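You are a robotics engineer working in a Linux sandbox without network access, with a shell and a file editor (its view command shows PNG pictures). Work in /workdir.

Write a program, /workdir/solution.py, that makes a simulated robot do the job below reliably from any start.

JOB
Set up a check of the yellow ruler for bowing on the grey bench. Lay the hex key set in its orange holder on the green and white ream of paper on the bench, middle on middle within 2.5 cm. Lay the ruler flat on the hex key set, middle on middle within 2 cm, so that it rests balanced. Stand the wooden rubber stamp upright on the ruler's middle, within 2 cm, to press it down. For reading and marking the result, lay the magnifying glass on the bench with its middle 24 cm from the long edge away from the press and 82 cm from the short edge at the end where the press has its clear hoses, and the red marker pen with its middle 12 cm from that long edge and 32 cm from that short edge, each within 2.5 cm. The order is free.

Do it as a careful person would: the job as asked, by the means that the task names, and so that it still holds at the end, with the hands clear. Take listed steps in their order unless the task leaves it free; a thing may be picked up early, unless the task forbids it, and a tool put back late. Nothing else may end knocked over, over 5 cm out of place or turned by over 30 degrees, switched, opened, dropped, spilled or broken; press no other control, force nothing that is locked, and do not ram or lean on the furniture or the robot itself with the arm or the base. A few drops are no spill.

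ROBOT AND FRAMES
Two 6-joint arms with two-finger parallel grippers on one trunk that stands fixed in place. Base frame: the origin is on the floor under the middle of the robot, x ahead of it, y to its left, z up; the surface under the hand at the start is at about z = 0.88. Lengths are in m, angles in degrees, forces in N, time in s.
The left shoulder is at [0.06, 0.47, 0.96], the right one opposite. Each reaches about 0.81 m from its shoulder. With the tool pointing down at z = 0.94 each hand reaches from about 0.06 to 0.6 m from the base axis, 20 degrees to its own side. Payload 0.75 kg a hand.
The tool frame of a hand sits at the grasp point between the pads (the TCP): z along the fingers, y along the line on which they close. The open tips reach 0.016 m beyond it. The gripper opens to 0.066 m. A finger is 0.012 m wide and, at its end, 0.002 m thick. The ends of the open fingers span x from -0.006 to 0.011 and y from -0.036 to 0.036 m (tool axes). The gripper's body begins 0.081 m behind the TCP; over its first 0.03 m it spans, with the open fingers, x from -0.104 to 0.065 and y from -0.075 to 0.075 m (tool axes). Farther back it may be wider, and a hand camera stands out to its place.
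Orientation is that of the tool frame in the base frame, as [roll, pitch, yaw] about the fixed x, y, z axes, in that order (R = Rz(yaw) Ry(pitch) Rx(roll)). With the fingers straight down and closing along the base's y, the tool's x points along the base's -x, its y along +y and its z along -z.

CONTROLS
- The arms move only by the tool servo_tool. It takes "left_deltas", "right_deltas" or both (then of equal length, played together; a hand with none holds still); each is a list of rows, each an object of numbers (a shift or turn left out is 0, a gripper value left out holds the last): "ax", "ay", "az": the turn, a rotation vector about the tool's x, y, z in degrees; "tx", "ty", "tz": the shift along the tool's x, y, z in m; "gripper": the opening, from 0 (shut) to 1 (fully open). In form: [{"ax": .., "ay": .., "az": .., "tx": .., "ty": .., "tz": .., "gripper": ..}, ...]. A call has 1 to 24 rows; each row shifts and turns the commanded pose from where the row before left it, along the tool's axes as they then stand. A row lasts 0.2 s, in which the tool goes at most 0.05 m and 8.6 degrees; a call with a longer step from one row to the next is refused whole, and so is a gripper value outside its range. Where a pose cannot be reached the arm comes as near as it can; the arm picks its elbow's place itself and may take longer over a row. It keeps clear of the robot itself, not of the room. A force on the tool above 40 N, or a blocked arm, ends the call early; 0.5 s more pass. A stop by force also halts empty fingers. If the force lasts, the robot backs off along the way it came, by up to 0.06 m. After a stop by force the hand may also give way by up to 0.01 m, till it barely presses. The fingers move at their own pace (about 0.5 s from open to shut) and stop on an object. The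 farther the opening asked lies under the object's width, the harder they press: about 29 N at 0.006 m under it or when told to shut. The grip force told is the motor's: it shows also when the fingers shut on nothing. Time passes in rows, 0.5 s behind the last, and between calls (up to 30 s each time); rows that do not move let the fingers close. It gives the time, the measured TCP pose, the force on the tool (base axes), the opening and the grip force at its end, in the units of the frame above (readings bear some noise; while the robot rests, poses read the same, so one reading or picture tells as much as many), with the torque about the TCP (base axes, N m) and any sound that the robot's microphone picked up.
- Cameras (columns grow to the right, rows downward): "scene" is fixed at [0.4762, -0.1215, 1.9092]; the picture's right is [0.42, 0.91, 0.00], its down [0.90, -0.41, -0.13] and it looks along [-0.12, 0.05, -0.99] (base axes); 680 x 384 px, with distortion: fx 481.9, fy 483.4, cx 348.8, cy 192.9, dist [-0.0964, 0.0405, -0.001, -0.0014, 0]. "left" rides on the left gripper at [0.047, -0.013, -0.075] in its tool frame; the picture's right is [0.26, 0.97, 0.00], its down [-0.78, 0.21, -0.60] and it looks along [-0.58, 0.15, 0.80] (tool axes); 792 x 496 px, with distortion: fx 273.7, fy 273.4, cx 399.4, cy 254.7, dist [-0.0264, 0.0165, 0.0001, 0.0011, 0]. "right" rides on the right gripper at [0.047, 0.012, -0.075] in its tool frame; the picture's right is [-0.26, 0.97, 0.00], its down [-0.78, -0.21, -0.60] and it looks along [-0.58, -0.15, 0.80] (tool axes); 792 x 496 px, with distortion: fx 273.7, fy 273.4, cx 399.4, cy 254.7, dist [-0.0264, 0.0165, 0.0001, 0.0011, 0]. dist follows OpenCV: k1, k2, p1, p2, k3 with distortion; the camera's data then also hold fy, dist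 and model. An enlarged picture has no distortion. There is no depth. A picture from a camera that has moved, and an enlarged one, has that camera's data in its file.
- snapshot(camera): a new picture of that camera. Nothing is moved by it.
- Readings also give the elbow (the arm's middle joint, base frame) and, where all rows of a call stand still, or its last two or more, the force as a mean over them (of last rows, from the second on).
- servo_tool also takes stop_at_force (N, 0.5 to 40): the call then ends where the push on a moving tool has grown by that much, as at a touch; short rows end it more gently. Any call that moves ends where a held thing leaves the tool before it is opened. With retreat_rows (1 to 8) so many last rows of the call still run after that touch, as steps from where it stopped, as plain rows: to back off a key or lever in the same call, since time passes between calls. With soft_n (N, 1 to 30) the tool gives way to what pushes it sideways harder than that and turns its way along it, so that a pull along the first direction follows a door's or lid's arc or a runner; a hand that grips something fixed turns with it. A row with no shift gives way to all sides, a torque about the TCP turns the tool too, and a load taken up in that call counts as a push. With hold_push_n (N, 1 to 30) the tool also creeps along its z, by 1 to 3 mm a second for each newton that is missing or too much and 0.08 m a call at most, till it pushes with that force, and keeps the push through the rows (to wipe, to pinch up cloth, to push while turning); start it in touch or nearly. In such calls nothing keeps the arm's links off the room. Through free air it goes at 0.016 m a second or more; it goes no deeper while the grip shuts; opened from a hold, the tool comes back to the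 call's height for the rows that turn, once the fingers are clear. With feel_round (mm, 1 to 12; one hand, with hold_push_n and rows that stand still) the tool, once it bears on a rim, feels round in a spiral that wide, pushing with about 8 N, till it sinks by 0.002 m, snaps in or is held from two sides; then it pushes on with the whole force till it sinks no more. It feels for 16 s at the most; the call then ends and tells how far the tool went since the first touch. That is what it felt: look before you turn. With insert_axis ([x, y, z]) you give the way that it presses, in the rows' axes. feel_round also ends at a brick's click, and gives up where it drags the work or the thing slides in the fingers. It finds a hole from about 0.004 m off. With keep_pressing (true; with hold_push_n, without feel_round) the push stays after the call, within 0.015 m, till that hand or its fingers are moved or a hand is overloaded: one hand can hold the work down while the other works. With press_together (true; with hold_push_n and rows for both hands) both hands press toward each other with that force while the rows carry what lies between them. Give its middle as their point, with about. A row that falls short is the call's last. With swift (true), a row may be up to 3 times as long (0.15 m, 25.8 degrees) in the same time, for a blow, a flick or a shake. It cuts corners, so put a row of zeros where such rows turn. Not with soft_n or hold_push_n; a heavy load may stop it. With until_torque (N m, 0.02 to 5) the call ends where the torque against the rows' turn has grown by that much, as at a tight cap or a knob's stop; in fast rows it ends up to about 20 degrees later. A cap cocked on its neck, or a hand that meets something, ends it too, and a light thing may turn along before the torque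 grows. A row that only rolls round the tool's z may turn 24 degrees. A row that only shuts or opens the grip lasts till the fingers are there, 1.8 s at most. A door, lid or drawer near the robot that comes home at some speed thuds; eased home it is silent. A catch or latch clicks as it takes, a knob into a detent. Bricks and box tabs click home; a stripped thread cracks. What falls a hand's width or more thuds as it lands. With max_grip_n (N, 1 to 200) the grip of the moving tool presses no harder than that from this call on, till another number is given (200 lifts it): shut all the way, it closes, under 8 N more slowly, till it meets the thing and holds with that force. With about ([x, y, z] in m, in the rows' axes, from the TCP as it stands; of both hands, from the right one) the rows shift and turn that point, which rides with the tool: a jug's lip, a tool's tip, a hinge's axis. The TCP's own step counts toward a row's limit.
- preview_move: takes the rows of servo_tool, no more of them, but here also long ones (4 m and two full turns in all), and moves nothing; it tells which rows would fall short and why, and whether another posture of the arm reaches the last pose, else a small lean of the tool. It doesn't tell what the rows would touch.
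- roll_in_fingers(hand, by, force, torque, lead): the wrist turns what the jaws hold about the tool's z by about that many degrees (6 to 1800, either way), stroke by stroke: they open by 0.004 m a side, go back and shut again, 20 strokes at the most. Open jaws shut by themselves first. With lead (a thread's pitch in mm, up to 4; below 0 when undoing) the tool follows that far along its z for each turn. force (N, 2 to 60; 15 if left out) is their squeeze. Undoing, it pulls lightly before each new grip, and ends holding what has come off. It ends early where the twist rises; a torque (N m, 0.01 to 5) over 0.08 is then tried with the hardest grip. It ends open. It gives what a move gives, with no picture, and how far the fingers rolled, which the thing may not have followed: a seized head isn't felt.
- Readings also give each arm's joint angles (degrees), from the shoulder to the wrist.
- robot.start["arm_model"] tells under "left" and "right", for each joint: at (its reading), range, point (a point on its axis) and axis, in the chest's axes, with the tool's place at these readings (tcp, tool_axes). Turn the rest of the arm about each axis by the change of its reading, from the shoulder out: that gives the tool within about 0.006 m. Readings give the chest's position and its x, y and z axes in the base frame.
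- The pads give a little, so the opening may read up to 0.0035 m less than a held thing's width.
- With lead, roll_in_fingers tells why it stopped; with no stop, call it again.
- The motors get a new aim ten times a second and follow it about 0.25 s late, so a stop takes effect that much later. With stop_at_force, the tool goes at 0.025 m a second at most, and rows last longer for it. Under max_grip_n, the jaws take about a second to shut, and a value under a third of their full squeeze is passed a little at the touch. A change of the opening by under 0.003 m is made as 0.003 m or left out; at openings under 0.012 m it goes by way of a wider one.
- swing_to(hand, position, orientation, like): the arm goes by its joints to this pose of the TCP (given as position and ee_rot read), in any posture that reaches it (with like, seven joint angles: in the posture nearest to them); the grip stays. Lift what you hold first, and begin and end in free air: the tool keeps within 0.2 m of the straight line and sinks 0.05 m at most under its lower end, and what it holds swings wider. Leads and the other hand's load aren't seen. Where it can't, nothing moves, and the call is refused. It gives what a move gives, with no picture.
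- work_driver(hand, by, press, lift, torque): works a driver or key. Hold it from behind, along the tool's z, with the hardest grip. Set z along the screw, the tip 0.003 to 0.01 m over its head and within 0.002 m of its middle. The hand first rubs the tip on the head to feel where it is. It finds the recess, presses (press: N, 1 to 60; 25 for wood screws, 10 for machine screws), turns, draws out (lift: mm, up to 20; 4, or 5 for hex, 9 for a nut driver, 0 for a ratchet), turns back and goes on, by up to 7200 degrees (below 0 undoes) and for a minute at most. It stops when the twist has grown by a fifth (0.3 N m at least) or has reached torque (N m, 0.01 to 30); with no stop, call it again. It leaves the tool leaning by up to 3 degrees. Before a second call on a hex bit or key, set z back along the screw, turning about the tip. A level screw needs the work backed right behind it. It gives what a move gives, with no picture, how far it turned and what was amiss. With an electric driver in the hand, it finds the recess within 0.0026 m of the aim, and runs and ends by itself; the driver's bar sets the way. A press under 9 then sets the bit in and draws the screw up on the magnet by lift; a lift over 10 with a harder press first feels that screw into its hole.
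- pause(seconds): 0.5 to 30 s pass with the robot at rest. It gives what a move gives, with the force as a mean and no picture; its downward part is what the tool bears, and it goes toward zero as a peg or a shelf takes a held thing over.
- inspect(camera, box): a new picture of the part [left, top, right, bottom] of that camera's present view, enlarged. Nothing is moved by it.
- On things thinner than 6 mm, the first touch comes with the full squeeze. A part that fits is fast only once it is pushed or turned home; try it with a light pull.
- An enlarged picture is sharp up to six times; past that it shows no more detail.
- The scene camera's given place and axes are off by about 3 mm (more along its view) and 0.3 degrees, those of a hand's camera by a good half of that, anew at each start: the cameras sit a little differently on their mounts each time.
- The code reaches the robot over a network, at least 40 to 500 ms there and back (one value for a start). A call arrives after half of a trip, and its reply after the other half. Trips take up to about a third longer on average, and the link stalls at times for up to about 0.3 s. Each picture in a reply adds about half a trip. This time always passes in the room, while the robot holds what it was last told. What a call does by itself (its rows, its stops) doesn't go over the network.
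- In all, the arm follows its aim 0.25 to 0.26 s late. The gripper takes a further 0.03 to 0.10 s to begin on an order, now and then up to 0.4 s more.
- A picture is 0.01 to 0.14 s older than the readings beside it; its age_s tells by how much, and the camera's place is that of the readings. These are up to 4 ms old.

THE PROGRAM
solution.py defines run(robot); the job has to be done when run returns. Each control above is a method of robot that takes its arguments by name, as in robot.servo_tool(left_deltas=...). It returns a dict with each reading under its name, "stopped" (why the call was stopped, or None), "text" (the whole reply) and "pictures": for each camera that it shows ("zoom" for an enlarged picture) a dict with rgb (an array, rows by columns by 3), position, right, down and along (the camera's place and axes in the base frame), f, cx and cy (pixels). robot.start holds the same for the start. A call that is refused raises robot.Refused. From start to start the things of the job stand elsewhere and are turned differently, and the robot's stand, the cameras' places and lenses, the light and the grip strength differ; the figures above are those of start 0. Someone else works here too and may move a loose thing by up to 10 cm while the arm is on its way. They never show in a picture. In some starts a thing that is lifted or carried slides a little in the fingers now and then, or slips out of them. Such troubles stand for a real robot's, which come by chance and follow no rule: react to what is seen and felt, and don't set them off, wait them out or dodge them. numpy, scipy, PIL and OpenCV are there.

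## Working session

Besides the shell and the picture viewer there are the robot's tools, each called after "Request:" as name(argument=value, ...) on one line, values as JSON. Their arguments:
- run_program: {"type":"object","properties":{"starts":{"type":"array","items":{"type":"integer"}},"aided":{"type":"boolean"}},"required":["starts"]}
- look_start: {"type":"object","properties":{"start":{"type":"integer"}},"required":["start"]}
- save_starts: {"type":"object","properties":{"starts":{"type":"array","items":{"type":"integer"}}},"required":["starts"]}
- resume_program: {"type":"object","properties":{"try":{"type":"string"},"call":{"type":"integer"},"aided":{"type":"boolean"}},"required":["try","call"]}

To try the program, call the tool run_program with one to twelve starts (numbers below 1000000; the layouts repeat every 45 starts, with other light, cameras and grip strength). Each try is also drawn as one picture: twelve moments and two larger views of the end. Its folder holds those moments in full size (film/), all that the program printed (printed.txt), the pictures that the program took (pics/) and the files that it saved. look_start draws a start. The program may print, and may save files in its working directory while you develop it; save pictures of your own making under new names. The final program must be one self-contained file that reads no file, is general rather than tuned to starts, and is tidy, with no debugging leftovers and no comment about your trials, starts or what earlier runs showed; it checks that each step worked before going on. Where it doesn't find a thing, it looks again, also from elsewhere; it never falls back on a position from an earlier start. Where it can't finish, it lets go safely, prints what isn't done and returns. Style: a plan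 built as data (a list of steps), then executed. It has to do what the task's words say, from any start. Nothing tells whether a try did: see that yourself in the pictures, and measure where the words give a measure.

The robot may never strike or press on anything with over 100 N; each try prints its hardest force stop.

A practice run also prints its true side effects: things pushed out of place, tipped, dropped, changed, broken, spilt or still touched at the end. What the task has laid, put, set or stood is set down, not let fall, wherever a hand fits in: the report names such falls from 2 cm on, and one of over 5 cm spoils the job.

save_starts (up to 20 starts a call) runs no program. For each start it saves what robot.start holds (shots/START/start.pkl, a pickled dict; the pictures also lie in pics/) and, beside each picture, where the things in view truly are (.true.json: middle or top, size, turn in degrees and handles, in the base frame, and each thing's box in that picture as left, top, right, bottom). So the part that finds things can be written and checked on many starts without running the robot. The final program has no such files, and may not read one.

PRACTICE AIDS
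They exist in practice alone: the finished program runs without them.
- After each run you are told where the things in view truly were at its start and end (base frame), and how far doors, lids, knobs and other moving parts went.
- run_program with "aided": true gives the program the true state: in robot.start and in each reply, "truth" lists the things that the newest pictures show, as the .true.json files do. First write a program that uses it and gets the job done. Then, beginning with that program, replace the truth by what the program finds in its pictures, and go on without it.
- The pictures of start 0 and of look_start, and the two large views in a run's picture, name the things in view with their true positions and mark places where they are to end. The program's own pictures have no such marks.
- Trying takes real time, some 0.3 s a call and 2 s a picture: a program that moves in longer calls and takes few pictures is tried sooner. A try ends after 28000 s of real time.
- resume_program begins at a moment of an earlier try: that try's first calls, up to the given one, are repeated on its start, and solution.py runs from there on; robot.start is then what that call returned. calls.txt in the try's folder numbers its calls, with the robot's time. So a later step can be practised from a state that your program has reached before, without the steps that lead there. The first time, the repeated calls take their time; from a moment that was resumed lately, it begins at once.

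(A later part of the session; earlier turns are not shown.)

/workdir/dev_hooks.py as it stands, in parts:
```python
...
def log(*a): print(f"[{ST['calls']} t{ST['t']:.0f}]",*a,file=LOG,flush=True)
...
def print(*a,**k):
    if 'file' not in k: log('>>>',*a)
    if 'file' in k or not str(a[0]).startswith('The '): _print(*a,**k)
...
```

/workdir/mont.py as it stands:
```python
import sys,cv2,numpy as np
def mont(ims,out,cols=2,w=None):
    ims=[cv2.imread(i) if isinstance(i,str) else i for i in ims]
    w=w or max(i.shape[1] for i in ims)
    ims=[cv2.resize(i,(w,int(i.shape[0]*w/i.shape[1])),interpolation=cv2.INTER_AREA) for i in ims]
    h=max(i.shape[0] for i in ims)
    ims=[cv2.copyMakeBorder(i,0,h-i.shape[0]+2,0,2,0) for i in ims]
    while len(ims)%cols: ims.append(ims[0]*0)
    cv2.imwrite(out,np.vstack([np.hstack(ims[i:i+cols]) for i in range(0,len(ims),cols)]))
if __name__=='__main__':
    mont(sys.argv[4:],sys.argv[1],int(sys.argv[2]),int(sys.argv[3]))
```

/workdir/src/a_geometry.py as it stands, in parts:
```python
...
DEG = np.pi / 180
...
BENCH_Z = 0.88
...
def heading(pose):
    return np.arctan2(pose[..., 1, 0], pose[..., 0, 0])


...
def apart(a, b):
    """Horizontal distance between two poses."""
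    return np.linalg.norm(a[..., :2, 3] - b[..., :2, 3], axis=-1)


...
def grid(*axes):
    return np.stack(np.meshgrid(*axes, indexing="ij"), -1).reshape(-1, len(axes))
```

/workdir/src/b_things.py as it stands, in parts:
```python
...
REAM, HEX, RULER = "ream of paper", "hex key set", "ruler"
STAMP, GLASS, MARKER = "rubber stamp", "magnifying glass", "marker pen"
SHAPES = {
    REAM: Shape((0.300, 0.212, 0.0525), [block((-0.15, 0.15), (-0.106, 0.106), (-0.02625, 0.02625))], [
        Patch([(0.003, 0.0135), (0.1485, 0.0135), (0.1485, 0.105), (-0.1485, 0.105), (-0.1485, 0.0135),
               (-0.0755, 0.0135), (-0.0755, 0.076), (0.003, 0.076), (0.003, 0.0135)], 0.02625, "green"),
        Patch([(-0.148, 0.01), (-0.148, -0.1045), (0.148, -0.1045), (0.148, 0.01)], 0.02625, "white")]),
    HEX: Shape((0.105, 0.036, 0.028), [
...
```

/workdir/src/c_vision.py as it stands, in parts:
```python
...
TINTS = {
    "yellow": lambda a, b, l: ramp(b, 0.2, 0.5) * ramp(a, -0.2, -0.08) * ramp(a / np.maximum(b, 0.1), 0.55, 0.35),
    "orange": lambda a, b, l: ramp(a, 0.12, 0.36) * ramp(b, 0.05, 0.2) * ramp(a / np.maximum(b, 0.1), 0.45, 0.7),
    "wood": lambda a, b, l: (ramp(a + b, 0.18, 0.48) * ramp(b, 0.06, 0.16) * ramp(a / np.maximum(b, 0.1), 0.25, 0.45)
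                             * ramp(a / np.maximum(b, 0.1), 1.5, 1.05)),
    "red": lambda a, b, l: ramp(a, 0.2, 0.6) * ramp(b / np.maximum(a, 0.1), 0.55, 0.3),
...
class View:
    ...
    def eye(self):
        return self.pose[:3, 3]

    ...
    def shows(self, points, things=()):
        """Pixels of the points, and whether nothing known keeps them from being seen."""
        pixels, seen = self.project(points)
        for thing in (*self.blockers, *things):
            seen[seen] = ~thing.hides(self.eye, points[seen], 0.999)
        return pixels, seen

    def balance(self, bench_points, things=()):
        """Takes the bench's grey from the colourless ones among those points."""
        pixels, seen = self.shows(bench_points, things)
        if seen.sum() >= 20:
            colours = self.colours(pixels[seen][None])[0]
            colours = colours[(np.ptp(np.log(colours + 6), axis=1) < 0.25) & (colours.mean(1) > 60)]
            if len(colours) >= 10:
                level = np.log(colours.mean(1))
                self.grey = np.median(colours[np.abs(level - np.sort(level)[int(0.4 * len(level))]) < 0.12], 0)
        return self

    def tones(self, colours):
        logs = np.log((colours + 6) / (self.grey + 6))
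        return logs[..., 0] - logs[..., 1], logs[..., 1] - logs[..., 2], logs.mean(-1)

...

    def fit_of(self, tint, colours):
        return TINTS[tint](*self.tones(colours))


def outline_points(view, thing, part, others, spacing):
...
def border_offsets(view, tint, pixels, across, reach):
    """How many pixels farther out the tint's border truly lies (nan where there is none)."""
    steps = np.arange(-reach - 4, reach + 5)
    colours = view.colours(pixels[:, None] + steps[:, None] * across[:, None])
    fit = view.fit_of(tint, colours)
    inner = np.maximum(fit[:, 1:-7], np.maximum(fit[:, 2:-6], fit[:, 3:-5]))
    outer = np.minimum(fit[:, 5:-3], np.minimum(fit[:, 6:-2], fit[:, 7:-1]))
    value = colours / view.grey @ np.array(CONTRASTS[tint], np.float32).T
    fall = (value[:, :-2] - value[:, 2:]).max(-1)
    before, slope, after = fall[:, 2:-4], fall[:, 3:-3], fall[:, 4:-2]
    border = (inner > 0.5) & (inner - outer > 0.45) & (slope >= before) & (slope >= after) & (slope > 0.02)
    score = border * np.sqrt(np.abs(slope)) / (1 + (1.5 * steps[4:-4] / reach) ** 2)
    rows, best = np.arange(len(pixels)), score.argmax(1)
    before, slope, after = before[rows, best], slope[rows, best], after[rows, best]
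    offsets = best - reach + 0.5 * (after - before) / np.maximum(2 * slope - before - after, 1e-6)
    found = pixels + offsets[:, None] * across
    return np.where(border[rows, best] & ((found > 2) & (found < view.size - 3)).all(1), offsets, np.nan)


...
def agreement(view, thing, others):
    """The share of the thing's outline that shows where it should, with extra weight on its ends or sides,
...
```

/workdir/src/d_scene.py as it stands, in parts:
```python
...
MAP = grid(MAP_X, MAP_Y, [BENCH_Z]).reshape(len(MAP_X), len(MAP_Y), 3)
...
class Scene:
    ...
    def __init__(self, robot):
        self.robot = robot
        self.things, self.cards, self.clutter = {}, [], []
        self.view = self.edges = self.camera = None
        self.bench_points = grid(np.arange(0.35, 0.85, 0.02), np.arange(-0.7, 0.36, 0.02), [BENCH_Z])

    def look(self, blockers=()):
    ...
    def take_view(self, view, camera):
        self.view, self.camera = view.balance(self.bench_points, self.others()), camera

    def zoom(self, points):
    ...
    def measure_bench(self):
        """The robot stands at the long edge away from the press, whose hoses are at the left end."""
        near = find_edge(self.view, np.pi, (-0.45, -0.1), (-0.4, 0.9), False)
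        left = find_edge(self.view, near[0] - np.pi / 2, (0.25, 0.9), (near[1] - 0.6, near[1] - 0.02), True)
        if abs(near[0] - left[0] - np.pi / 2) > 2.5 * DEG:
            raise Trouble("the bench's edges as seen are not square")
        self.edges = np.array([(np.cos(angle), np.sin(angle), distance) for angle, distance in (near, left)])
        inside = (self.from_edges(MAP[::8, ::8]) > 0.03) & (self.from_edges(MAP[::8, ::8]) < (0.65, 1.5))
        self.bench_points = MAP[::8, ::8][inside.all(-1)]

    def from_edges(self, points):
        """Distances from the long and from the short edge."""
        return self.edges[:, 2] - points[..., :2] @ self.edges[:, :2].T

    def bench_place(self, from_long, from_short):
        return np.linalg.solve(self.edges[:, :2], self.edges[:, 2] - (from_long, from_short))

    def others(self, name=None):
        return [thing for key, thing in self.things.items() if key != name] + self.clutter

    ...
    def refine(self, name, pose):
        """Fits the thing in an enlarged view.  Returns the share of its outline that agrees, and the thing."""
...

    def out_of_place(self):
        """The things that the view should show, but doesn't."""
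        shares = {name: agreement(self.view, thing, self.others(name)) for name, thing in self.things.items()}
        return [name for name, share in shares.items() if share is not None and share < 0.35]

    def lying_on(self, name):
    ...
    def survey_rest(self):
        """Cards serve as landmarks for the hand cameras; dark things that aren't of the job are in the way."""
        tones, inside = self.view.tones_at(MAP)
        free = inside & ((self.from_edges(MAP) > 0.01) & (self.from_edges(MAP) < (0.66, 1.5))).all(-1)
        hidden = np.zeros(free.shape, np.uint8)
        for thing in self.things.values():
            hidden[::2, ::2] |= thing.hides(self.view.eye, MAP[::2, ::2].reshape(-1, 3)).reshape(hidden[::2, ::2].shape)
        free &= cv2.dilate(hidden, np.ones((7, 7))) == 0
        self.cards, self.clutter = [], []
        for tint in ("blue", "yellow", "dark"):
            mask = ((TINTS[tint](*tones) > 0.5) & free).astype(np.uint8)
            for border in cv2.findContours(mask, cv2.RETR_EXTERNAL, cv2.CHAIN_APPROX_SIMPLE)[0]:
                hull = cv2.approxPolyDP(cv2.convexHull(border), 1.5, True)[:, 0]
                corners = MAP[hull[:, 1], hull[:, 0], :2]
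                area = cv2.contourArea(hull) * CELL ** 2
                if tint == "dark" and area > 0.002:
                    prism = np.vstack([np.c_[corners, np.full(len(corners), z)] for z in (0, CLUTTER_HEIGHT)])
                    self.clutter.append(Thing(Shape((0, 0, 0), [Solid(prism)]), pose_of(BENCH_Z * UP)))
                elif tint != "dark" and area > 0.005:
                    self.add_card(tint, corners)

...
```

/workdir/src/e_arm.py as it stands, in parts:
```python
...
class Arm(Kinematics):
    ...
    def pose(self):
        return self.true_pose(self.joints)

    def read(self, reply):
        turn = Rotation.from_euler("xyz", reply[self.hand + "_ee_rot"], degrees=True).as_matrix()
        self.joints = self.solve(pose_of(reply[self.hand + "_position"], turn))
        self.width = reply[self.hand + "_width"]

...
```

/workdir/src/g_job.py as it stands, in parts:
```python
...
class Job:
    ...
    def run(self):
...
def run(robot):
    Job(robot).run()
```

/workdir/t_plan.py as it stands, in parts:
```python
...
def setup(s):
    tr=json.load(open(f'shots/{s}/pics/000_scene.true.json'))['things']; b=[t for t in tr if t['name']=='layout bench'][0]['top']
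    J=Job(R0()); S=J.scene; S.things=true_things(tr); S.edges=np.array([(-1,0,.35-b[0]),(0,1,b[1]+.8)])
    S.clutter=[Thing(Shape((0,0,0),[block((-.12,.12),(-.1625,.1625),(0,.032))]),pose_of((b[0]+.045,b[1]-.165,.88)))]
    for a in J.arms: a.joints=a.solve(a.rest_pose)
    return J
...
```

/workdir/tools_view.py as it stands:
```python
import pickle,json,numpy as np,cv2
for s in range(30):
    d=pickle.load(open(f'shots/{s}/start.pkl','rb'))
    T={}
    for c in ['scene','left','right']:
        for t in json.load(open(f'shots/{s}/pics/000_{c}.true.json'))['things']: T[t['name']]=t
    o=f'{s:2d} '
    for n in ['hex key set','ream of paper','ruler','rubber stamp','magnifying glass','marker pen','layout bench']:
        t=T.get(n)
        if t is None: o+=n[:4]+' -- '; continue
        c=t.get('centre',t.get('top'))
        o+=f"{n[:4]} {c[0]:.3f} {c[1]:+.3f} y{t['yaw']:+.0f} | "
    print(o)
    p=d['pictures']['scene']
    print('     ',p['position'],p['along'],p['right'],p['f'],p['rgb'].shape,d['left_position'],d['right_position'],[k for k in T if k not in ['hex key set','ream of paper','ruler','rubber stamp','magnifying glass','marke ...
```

```bash
cd /workdir && python3 mont.py pics/m.jpg 2 680 runs/013_start1/v012_check.jpg runs/013_start1/v011_scene.jpg runs/013_start24/v001_scene.jpg runs/013_start24/v0{46,52}_load.jpg; ls runs/013_start2/ | tr '\n' ' ' | cut -c1-900; grep -n "Trouble" -B2 runs/013_start2/dev.txt | head -12 | cut -c1-220
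```

```text
calls.txt dev.txt film film.png lag.pkl pics printed.txt solution.py v001_scene.jpg v002_hand.jpg v003_check.jpg v004_hand.jpg v005_hand.jpg v006_check.jpg v007_hand.jpg v008_load.jpg v009_hand.jpg v010_load.jpg v011_scene.jpg v012_check.jpg v013_hand.jpg v014_scene.jpg v015_check.jpg v016_hand.jpg v017_hand.jpg v018_scene.jpg v019_check.jpg v020_hand.jpg v021_hand.jpg v022_scene.jpg v023_check.jpg v024_hand.jpg v025_hand.jpg v026_scene.jpg v027_check.jpg v028_hand.jpg v029_scene.jpg v030_check.jpg v031_hand.jpg v032_scene.jpg v033_check.jpg v034_hand.jpg v035_scene.jpg v036_check.jpg v037_hand.jpg v038_scene.jpg v039_check.jpg v040_hand.jpg v041_scene.jpg v042_check.jpg v043_hand.jpg v044_scene.jpg v045_check.jpg v046_hand.jpg v047_scene.jpg v048_check.jpg v049_hand.jpg v050_scene.jpg v051_check.jpg v052_hand.jpg v053_scene.jpg v054_check.jpg v055_hand.jpg v056_scene.jpg v057_check.jpg 
50-[69 t92]     check v12 {'rea': 1.0, 'rul': 1.0, 'rub': 0.97, 'mag': 1.0, 'hex': 0.86}
51-[70 t92]   look v13 reach 33 share 0.63 moved [ 0.6  2.5  0.6  0.  -0.   0. ] sd [1.4 1.  1.7 0.5 0.2 0.1] grey [201. 210. 209.]
52:[70 t92] >>> Trouble: the marker pen is not where it was.
--
64-[86 t118]     settled in 1 [-0.6 -0.5  0.9  0.   0.1  0.2] trim [0. 0. 0. 0. 0. 0.]
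65-[87 t118]   look v17 reach 20 share 0.60 moved [-0.1  0.1  0.1 -0.   0.   0. ] sd [0.9 0.9 1.2 0.4 0.2 0.1] grey [206. 215. 213.]
66:[87 t118] >>> Trouble: the marker pen is not where it was.
--
78-[103 t144]     settled in 1 [-0.   0.4  0.2  0.   0.1 -0.2] trim [0. 0. 0. 0. 0. 0.]
79-[104 t144]   look v21 reach 20 share 0.60 moved [-0.3 -0.  -0.  -0.   0.  -0. ] sd [0.8 0.8 1.1 0.4 0.2 0.1] grey [202. 211. 209.]
80:[104 t144] >>> Trouble: the marker pen is not where it was.
--
```

View /workdir/pics/m.jpg

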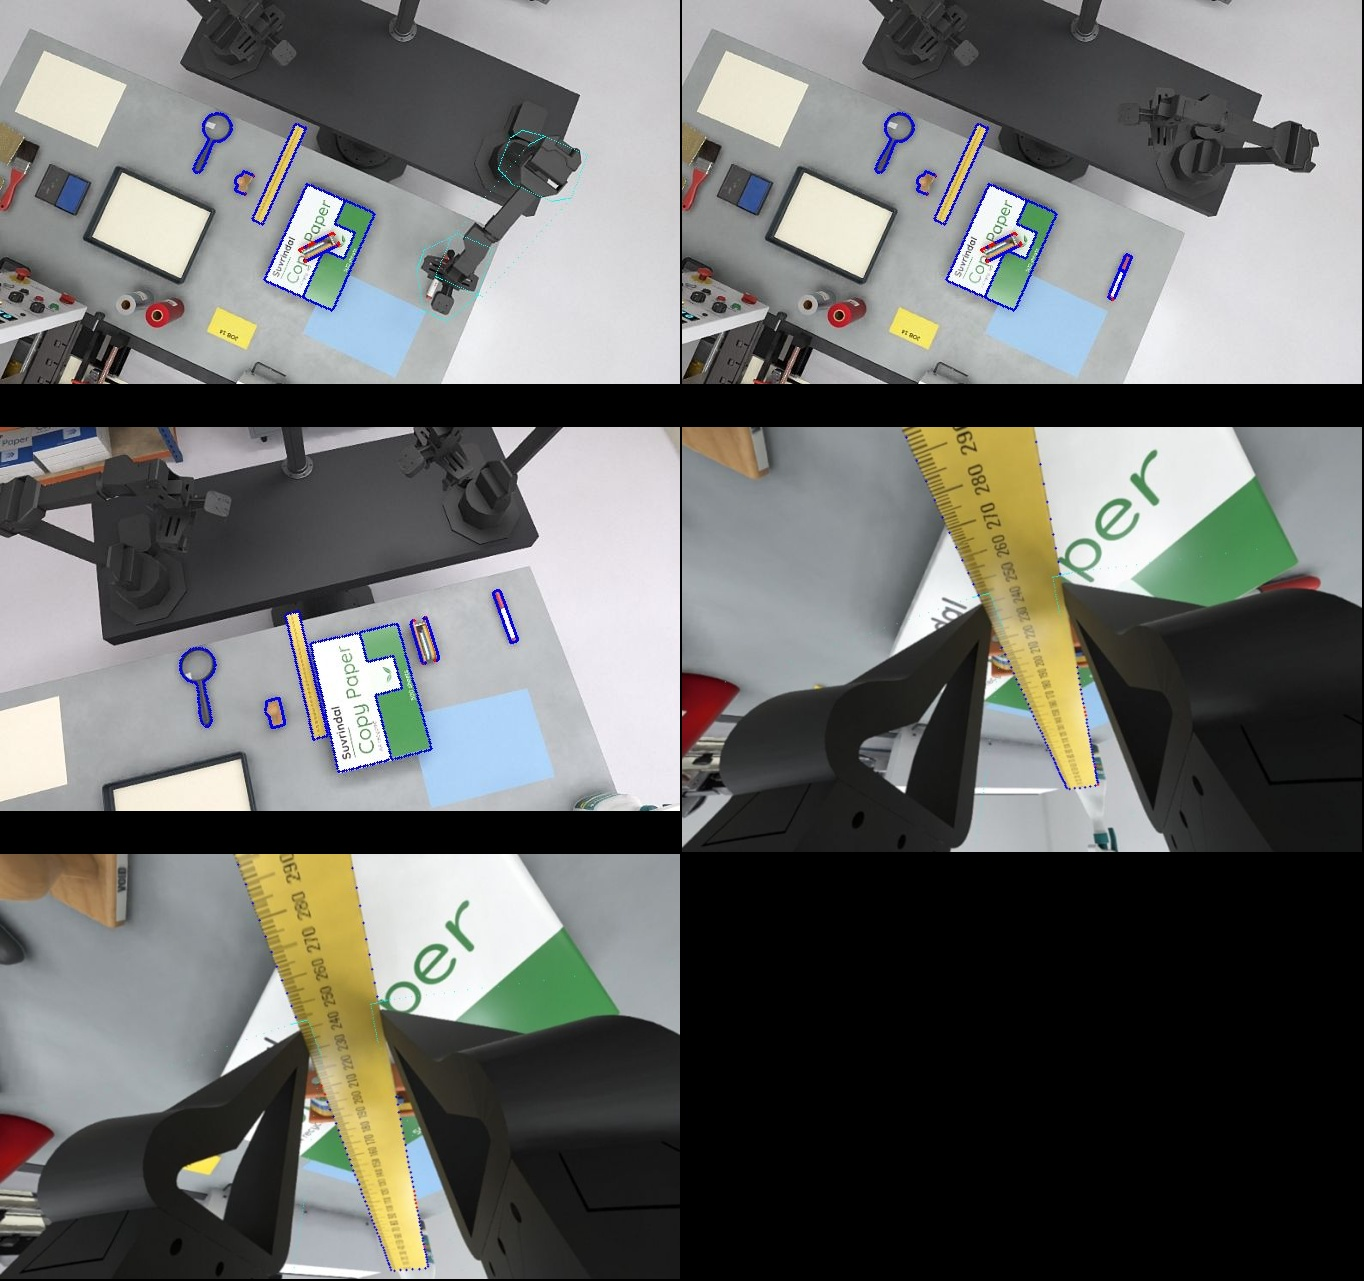

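```bash
cd /workdir && python3 mont.py pics/m.jpg 2 792 runs/013_start2/v013_hand.jpg runs/013_start2/v016_hand.jpg runs/013_start2/v017_hand.jpg runs/013_start2/v028_hand.jpg; grep -n "magnifying glass is not" -B6 runs/013_start24/dev.txt | cut -c1-200; ls runs/013_start2/pics | head -8;  cat runs/013_start2/calls.txt | head -20 | cut -c1-150
```

```text
93-[108 t133]     check v22 {'rea': 1.0, 'rul': 1.0, 'rub': 1.0, 'mag': 1.0, 'hex': 0.68, 'mar': 0.96}
94-[109 t133]   look v23 reach 60 share 0.93 moved [-0.7 -1.5 -0.1 -0.4  0.2 -0.2] sd [1.3 1.3 1.8 0.5 0.5 0.4] grey [172. 179. 182.]
95-[109 t133]     shares {'mag': 0.9} target moved [-0.1 -0.   0.1]
96-[110 t134]       line [1.2 2.2 0. ] off [-1.7 -0.5 -2.8 -0.3  0.2  0.2]
97-[114 t138]     settled in 5 [-0.1 -0.4  1.3 -0.1 -0.1 -0. ] trim [-1.6  0.4 -3.3 -0.   2.6 -0.2]
98-[115 t138]   look v24 reach 22 share 0.11 moved [-0.   0.1 -0.1 -0.1  0.   0. ] sd [1.2 1.4 1.7 0.4 0.5 0.4] grey [115. 121. 122.]
99:[115 t138] >>> Trouble: the magnifying glass is not where it was.
000_left.json
000_left.png
000_right.json
000_right.png
000_scene.json
000_scene.png
003_scene.json
003_scene.png
1 2.1 s swing_to
2 3.6 s swing_to
3 3.7 s snapshot
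4 5.3 s inspect
5 5.8 s inspect
6 6.8 s inspect
7 7.2 s inspect
8 8.0 s inspect
9 9.3 s inspect
10 9.6 s inspect
11 9.8 s inspect
12 10.5 s inspect
13 15.8 s servo_tool
14 15.9 s snapshot
15 17.7 s servo_tool
16 22.8 s servo_tool
17 22.9 s snapshot
18 23.2 s snapshot
19 24.5 s servo_tool
20 24.7 s snapshot
```

View /workdir/pics/m.jpg

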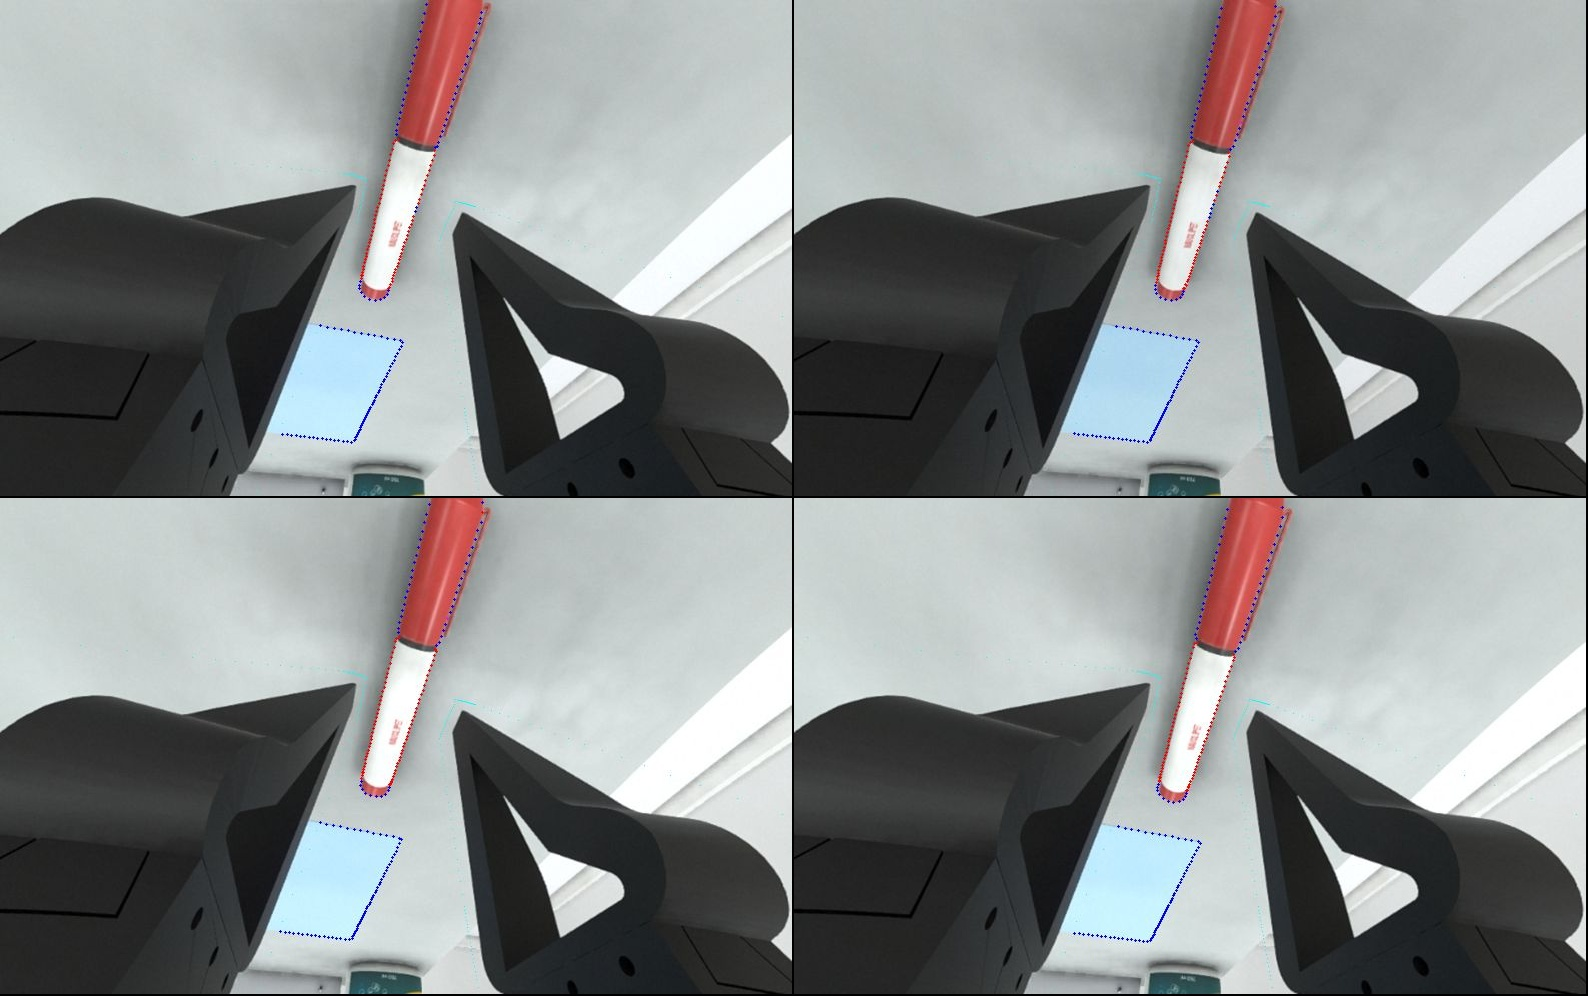

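```bash
cd /workdir && python3 mont.py pics/m.jpg 2 660 runs/013_start24/v023_hand.jpg runs/013_start24/v024_hand.jpg runs/013_start24/v031_load.jpg runs/013_start24/v017_load.jpg; ls runs/013_start24/pics | wc -l; ls runs/013_start24/pics | sed -n '1,200p' | grep -v json | tr '\n' ' '; cat runs/013_start24/pics/109_right.json
```

```text
176
000_left.png 000_right.png 000_scene.png 003_scene.png 004_zoom.png 005_zoom.png 006_zoom.png 007_zoom.png 008_zoom.png 009_zoom.png 010_zoom.png 011_zoom.png 013_zoom.png 016_left.png 020_scene.png 021_left.png 024_left.png 034_scene.png 035_left.png 038_left.png 060_scene.png 061_zoom.png 062_zoom.png 063_zoom.png 064_zoom.png 065_zoom.png 066_zoom.png 072_scene.png 073_left.png 075_left.png 089_scene.png 090_left.png 096_left.png 114_scene.png 115_zoom.png 116_zoom.png 117_zoom.png 118_zoom.png 119_zoom.png 120_zoom.png 122_right.png 126_scene.png 127_right.png 133_right.png 137_scene.png 138_zoom.png 139_zoom.png 140_zoom.png 141_zoom.png 142_zoom.png 143_zoom.png 146_scene.png 147_right.png 153_right.png 169_scene.png 170_right.png 175_right.png 192_scene.png 193_zoom.png 194_zoom.png 195_zoom.png 196_zoom.png 197_zoom.png 198_zoom.png 201_scene.png 202_right.png 204_right.png 217_scene.png 218_right.png 225_right.png 244_scene.png 245_zoom.png 246_zoom.png 247_zoom.png 248_zoom.png 249_zoom.png 251_scene.png 252_right.png 259_right.png 285_scene.png 286_zoom.png 287_zoom.png 288_zoom.png 289_zoom.png 290_zoom.png 292_scene.png 293_right.png 300_right.png cat: runs/013_start24/pics/109_right.json: No such file or directory
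```

View /workdir/pics/m.jpg

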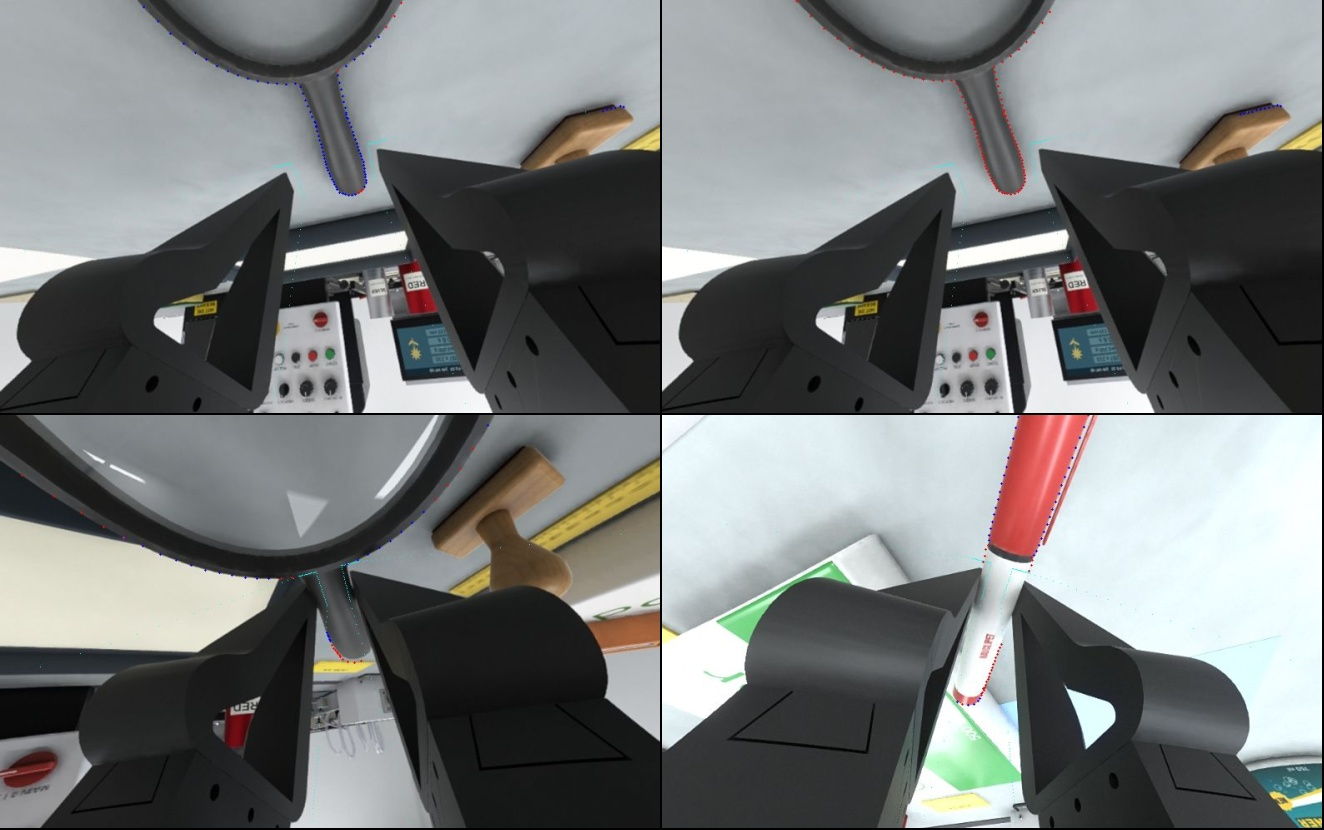

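```bash
cd /workdir && cat > t_stats.py <<'E'
from t_plan import *
for s in range(35):
    J=setup(s); T=J.scene.things; r=T[REAM].pose[:2,3]; g=J.scene.bench_place(.12,.32); g2=J.scene.bench_place(.24,.82)
    o=f"{s:2d} ream {r*1e3} markgoal-ream dx {(abs(g[0]-r[0])-.15)*1e3:5.0f} dy {(abs(g[1]-r[1])-.106)*1e3:4.0f} | "
    for n in (RULER,HEX,STAMP,MARKER,GLASS):
        p=T[n].pose[:2,3]; sz=SHAPES[n].size; gap=abs(p[1]-r[1])-.106-sz[1]/2
        if gap<.045: o+=f"{n[:3]} gap {gap*1e3:.0f} protr {(r[0]-.15-p[0]+sz[0]/2)*1e3:.0f}; "
    o+=' yaws '+str({round(heading(t.pose)/DEG) for t in T.values()})
    print(o.replace('.','').replace('  ',' ') if 0 else o)
E
python3 - <<'E'
import re,subprocess
o=subprocess.run('cd /workdir && python3 t_stats.py',shell=True,capture_output=True,text=True); print(re.sub(r'\.\d+','',o.stdout),o.stderr[-500:])
E
```

```text
 0 ream [520.  40.] markgoal-ream dx   -20 dy   54 | rul gap 18 protr 145; hex gap 19 protr -37;  yaws {0}
 1 ream [520.  40.] markgoal-ream dx   -20 dy   54 |  yaws {0}
 2 ream [505. -40.] markgoal-ream dx   -35 dy   84 | rub gap 43 protr -146;  yaws {0, -9}
 3 ream [520. -60.] markgoal-ream dx   -20 dy   54 | rul gap 23 protr 136;  yaws {0}
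 4 ream [470. -60.] markgoal-ream dx   -20 dy   54 | rul gap 21 protr 148; hex gap 19 protr 61;  yaws {0}
 5 ream [505. -49.] markgoal-ream dx    15 dy   43 | rul gap 28 protr 193;  yaws {0}
 6 ream [470.  40.] markgoal-ream dx   -20 dy   54 |  yaws {0}
 7 ream [455. -30.] markgoal-ream dx   -35 dy   74 | rul gap 22 protr 132; hex gap 40 protr -86;  yaws {0, -2}
 8 ream [520.  40.] markgoal-ream dx   -20 dy   54 |  yaws {0}
 9 ream [520. -10.] markgoal-ream dx   -20 dy   54 | hex gap 27 protr -57;  yaws {0}
10 ream [422. 110.] markgoal-ream dx  -118 dy   84 | rul gap 37 protr 27;  yaws {0, 4}
11 ream [425. -27.] markgoal-ream dx   -65 dy   71 | hex gap 39 protr -97;  yaws {0, 9}
12 ream [553. -32.] markgoal-ream dx    63 dy   76 | rul gap 41 protr 245;  yaws {0, -66}
13 ream [592.  97.] markgoal-ream dx   102 dy   47 | hex gap -8 protr 217;  yaws {0, 2}
14 ream [537. -30.] markgoal-ream dx    -3 dy   74 |  yaws {0, 89}
15 ream [470. -10.] markgoal-ream dx   -20 dy   54 | rul gap 38 protr 66;  yaws {0}
16 ream [397. -51.] markgoal-ream dx   -93 dy   45 | hex gap 26 protr -88;  yaws {0, 3}
17 ream [592.  -3.] markgoal-ream dx   102 dy   47 | hex gap 37 protr 183;  yaws {0, -107}
18 ream [525.  55.] markgoal-ream dx    35 dy   39 | rul gap 21 protr 152;  yaws {0, 177}
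19 ream [428. -79.] markgoal-ream dx   -62 dy  123 | rul gap 31 protr 58;  yaws {0, 168}
20 ream [470. 190.] markgoal-ream dx   -20 dy   54 | hex gap 15 protr 80;  yaws {0}
21 ream [462.   1.] markgoal-ream dx   -28 dy   43 | hex gap 39 protr 10;  yaws {0, 4}
22 ream [ 591. -102.] markgoal-ream dx   101 dy   96 | rul gap 16 protr 284;  yaws {0, -96}
23 ream [583. 191.] markgoal-ream dx    -7 dy  -47 | hex gap 44 protr -31;  yaws {0, -4}
24 ream [497.  21.] markgoal-ream dx   -43 dy   73 | rul gap 7 protr 102; hex gap 42 protr 2;  yaws {0, -1}
25 ream [471. -39.] markgoal-ream dx   -19 dy   83 |  yaws {0, -9}
26 ream [448. -33.] markgoal-ream dx   -92 dy   77 | rul gap 9 protr 87;  yaws {0, 177}
27 ream [575. 104.] markgoal-ream dx    85 dy   40 |  yaws {0, -171}
28 ream [520. -60.] markgoal-ream dx   -20 dy   54 | rul gap 12 protr 153;  yaws {0}
29 ream [457.  75.] markgoal-ream dx   -33 dy   19 | hex gap 40 protr 3;  yaws {0, 172}
30 ream [520. -10.] markgoal-ream dx   -20 dy   54 | rul gap 41 protr 159;  yaws {0}
31 ream [443.  23.] markgoal-ream dx   -97 dy   21 |  yaws {0, 13}
32 ream [454. -37.] markgoal-ream dx   -36 dy   81 | rul gap 26 protr 146;  yaws {0, 177}
33 ream [520.  40.] markgoal-ream dx   -20 dy   54 | rul gap 18 protr 51;  yaws {0}
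34 ream [ 467. -106.] markgoal-ream dx   -23 dy  100 |  yaws {0, 176}
 
```

```bash
cd /workdir && cp -r src src_v1 && python3 - <<'E'
import re
def sub(path,old,new,count=1):
    s=open(path).read(); assert s.count(old)>=1,(path,old); open(path,'w').write(s.replace(old,new,count))
V='src/c_vision.py'
sub(V,'''    def balance(self, bench_points, things=()):
        """Takes the bench's grey from the colourless ones among those points."""
        pixels, seen = self.shows(bench_points, things)
        if seen.sum() >= 20:
            colours = self.colours(pixels[seen][None])[0]
            colours = colours[(np.ptp(np.log(colours + 6), axis=1) < 0.25) & (colours.mean(1) > 60)]
            if len(colours) >= 10:
                level = np.log(colours.mean(1))
                self.grey = np.median(colours[np.abs(level - np.sort(level)[int(0.4 * len(level))]) < 0.12], 0)
        return self
''','''    def balance(self, on_bench, things):
        """Takes the bench's grey from the colourless pixels that should show the bare bench."""
        pixels = grid(np.linspace(0.02, 0.98, 56), np.linspace(0.02, 0.98, 36)) * self.size
        rays = np.c_[(pixels - self.centre) / self.focal, np.ones(len(pixels))] @ self.pose[:3, :3].T
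        points = self.eye + rays * (BENCH_Z - self.eye[2]) / np.minimum(rays[:, 2:], -0.01)
        pixels, seen = self.shows(points[on_bench(points) & (rays[:, 2] < -0.2)], things)
        if seen.sum() >= 20:
            colours = self.colours(pixels[seen][None])[0]
            colours = colours[(np.ptp(np.log(colours + 6), axis=1) < 0.25) & (colours.mean(1) > 60)]
            if len(colours) >= 10:
                level = np.log(colours.mean(1))
                self.grey = np.median(colours[np.abs(level - np.sort(level)[int(0.4 * len(level))]) < 0.12], 0)
''')
sub(V,'''
    def fit_of(self, tint, colours):
        return TINTS[tint](*self.tones(colours))
''','')
sub(V,'''    fit = view.fit_of(tint, colours)
''','''    redness, yellowness, light = view.tones(colours)
    if tint in ("white", "dark"):  # these are also judged against what lies just outside
        light = 2 * light - np.pad(light[:, 4:], ((0, 0), (0, 4)), "edge")
    fit = TINTS[tint](redness, yellowness, light)
''')
S='src/d_scene.py'
sub(S,'''        self.bench_points = grid(np.arange(0.35, 0.85, 0.02), np.arange(-0.7, 0.36, 0.02), [BENCH_Z])
''','')
sub(S,'''        self.view, self.camera = view.balance(self.bench_points, self.others()), camera
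''','''        view.balance(self.on_bench, self.others())
        self.view, self.camera = view, camera

    def on_bench(self, points):
        """Whether the points are well inside the bench's edges; till those are known, whether they lie ahead."""
        if self.edges is None:
            return (np.abs(points[..., :2] - (0.6, -0.15)) < (0.25, 0.5)).all(-1)
        return ((self.from_edges(points) > 0.01) & (self.from_edges(points) < (0.66, 1.5))).all(-1)
''')
sub(S,'''        inside = (self.from_edges(MAP[::8, ::8]) > 0.03) & (self.from_edges(MAP[::8, ::8]) < (0.65, 1.5))
        self.bench_points = MAP[::8, ::8][inside.all(-1)]
''','''        self.view.balance(self.on_bench, self.others())
''')
sub(S,'''        free = inside & ((self.from_edges(MAP) > 0.01) & (self.from_edges(MAP) < (0.66, 1.5))).all(-1)
''','''        free = inside & self.on_bench(MAP)
''')
sub(S,'''    def out_of_place(self):
        """The things that the view should show, but doesn't."""
        shares = {name: agreement(self.view, thing, self.others(name)) for name, thing in self.things.items()}
        return [name for name, share in shares.items() if share is not None and share < 0.35]
''','''    def has_moved(self, name):
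        """Whether the view should show the thing where it was, but doesn't, even when enlarged."""
        thing = self.things[name]
        share = agreement(self.view, thing, self.others(name))
        if share is None or share > 0.6:
            return False
        share, found = self.refine(name, thing.pose)
        return share < 0.4 or apart(found.pose, thing.pose) > 0.008
''')
E
grep -n "balance\|bench_points\|fit_of" -r src t_scene.py tools_view.py; cat t_scene.py
```

```text
src/g_job.py:67:        view.balance(scene.bench_points, scene.others())
src/d_scene.py:80:        view.balance(self.on_bench, self.others())
src/d_scene.py:111:        self.view.balance(self.on_bench, self.others())
src/c_vision.py:68:    def balance(self, on_bench, things):
from lib import *
import pickle,time,json,sys
from mont import mont
class Fake:
    def __init__(s,D): s.D=D; s.n=0
    def snapshot(s,camera): return {'pictures':{'scene':s.D['scene']}}
    def inspect(s,camera,box):
        s.n+=1; v=View(s.D['scene']); c=np.array([(box[0]+box[2])/2,(box[1]+box[3])/2])
        for n,z in s.D.get('zoom',[]):
            zz=View(z); cc=((zz.size/2-zz.centre)/zz.focal)*v.focal+v.centre
            if np.linalg.norm(cc-c)<14 and n==s.name: return {'pictures':{'zoom':z}}
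        return {'pictures':{'zoom':s.D['scene']}}
def data(src):
    if src=='runs':
        for s in (3,7,14,17,22,23,25,26): yield s,pickle.load(open(f'runs/011_start{s}/log.pkl','rb'))
    else:
        for s in range(35): yield s,dict(scene=pickle.load(open(f'shots/{s}/start.pkl','rb'))['pictures']['scene'],truth=json.load(open(f'shots/{s}/pics/000_scene.true.json'))['things'])
def survey(D):
    F=Fake(D); S=Scene(F); S.look(); S.measure_bench()
    for n in SHAPES: F.name=n; S.search(n)
    F.name=None; S.survey_rest(); return S,F
if __name__=='__main__':
    ims=[]
    for s,D in data(sys.argv[1]):
        t0=time.time()
        try: S,F=survey(D)
        except Trouble as e: print(s,e); continue
        T=true_things(D['truth']); b=[t for t in D['truth'] if t['name']=='layout bench'][0]['top']
        bias=S.things[REAM].pose[:2,3]-T[REAM].pose[:2,3]
        o=f"{s:2d} bias{(bias*1e3).round()} goals"+''.join(str(((S.bench_place(a,c)-bias-(b[0]-.35+a,b[1]+.8-c))*1e3).round()) for a,c in ((.24,.82),(.12,.32)))
        for n in SHAPES:
            if n not in S.things: o+=f' {n[:3]}:MISSING'; continue
            e=twist_between(T[n].pose,S.things[n].pose)
            o+=f" {n[:3]}:{(e[0]-bias[0])*1e3:.0f},{(e[1]-bias[1])*1e3:.0f},{wrapped(e[5],np.pi)/DEG:.0f}"+('Z!' if abs(e[2])>.001 else '')
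        import re
        if len(sys.argv)>2 or 'MISS' in o or any(abs(int(v))>6 for v in re.findall(r'-?\d+',o.split('goals')[1])): print(o,F.n,len(S.cards),len(S.clutter),round(time.time()-t0,1))
        if len(ims)<4: S.view.blockers=S.clutter; ims.append(draw(S.view,list(S.things.values())+S.cards))
    mont(ims,'pics/a.png',2)
```

```bash
cd /workdir && cat > t_lag.py <<'E'
from lib import *
import pickle,glob
for f in sorted(glob.glob('runs/01[23]_*/lag.pkl')):
    L=pickle.load(open(f,'rb'))
    for h in('left','right'):
        R=[r for r in L if r['hand']==h and not r['touch']]
        # command minus measured, against way and gravity
        o=f[5:-8]+' '+h[0]+' '
        for j in range(6):
            mv=np.array([abs(r['after'][j]-r['before'][j])>.15*DEG and np.sign(r['after'][j]-r['before'][j])==r['way'][j] for r in R])
            if mv.sum()<8: continue
            y=np.array([r['cmd'][j]-r['after'][j] for r in R])[mv]/DEG
            A=np.array([[r['way'][j],-r['g'][j],1] for r in R])[mv]
            w=np.ones(len(y))
            for _ in range(6):
                c=np.linalg.lstsq(A*w[:,None],y*w,rcond=None)[0]; e=y-A@c; w=1/np.sqrt(1+(e/.1)**2)
            o+=f'| {c[0]:.2f} {c[1]:.2f} {c[2]:.2f} e{np.median(abs(e)):.2f} '
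        print(o)
E
python3 t_lag.py
```

```text
013_start1 l | 0.23 0.00 -0.01 e0.09 | 0.92 0.21 0.13 e0.11 | 0.33 0.28 0.73 e0.07 | 0.08 1.40 -0.00 e0.07 | 0.31 -0.21 -0.11 e0.13 | 0.10 0.00 -0.02 e0.14 
013_start1 r 
013_start2 l | 0.18 0.00 0.07 e0.15 | 1.01 0.25 0.47 e0.14 | 0.50 -0.14 -0.78 e0.28 | 0.02 0.54 -0.09 e0.07 | 0.24 1.07 0.00 e0.20 | 0.06 0.00 -0.02 e0.15 
013_start2 r | 0.14 0.00 -0.08 e0.06 | 0.99 0.16 -0.13 e0.16 | 0.28 0.68 2.08 e0.18 | 0.05 0.51 0.11 e0.12 | 0.18 0.04 -0.03 e0.15 | 0.11 0.00 -0.14 e0.17 
013_start24 l | 0.19 0.00 0.15 e0.10 | 1.04 0.28 0.57 e0.12 | 0.47 -0.52 -2.12 e0.14 | 0.14 0.67 -0.15 e0.06 | 0.18 0.85 -0.18 e0.11 | 0.04 0.00 0.04 e0.09 
013_start24 r | 0.04 0.00 -0.01 e0.06 | 0.92 0.05 -0.63 e0.28 | 0.43 -0.41 -2.03 e0.27 | 0.06 0.81 -0.04 e0.14 | 0.14 1.96 0.35 e0.22 | 0.11 -0.00 0.03 e0.16 
013_start33 l | 0.04 0.00 0.06 e0.03 | 1.14 0.21 0.09 e0.16 | 0.40 0.49 1.38 e0.10 | 0.05 1.37 0.03 e0.09 | 0.19 1.33 0.21 e0.14 | 0.09 0.00 -0.01 e0.11 
013_start33 r | 0.14 0.00 -0.03 e0.04 | 1.23 0.24 0.24 e0.10 | 0.47 -0.23 -1.24 e0.18 | 0.09 0.76 0.01 e0.14 | 0.16 0.48 -0.04 e0.15 | 0.20 0.00 -0.10 e0.20 
```

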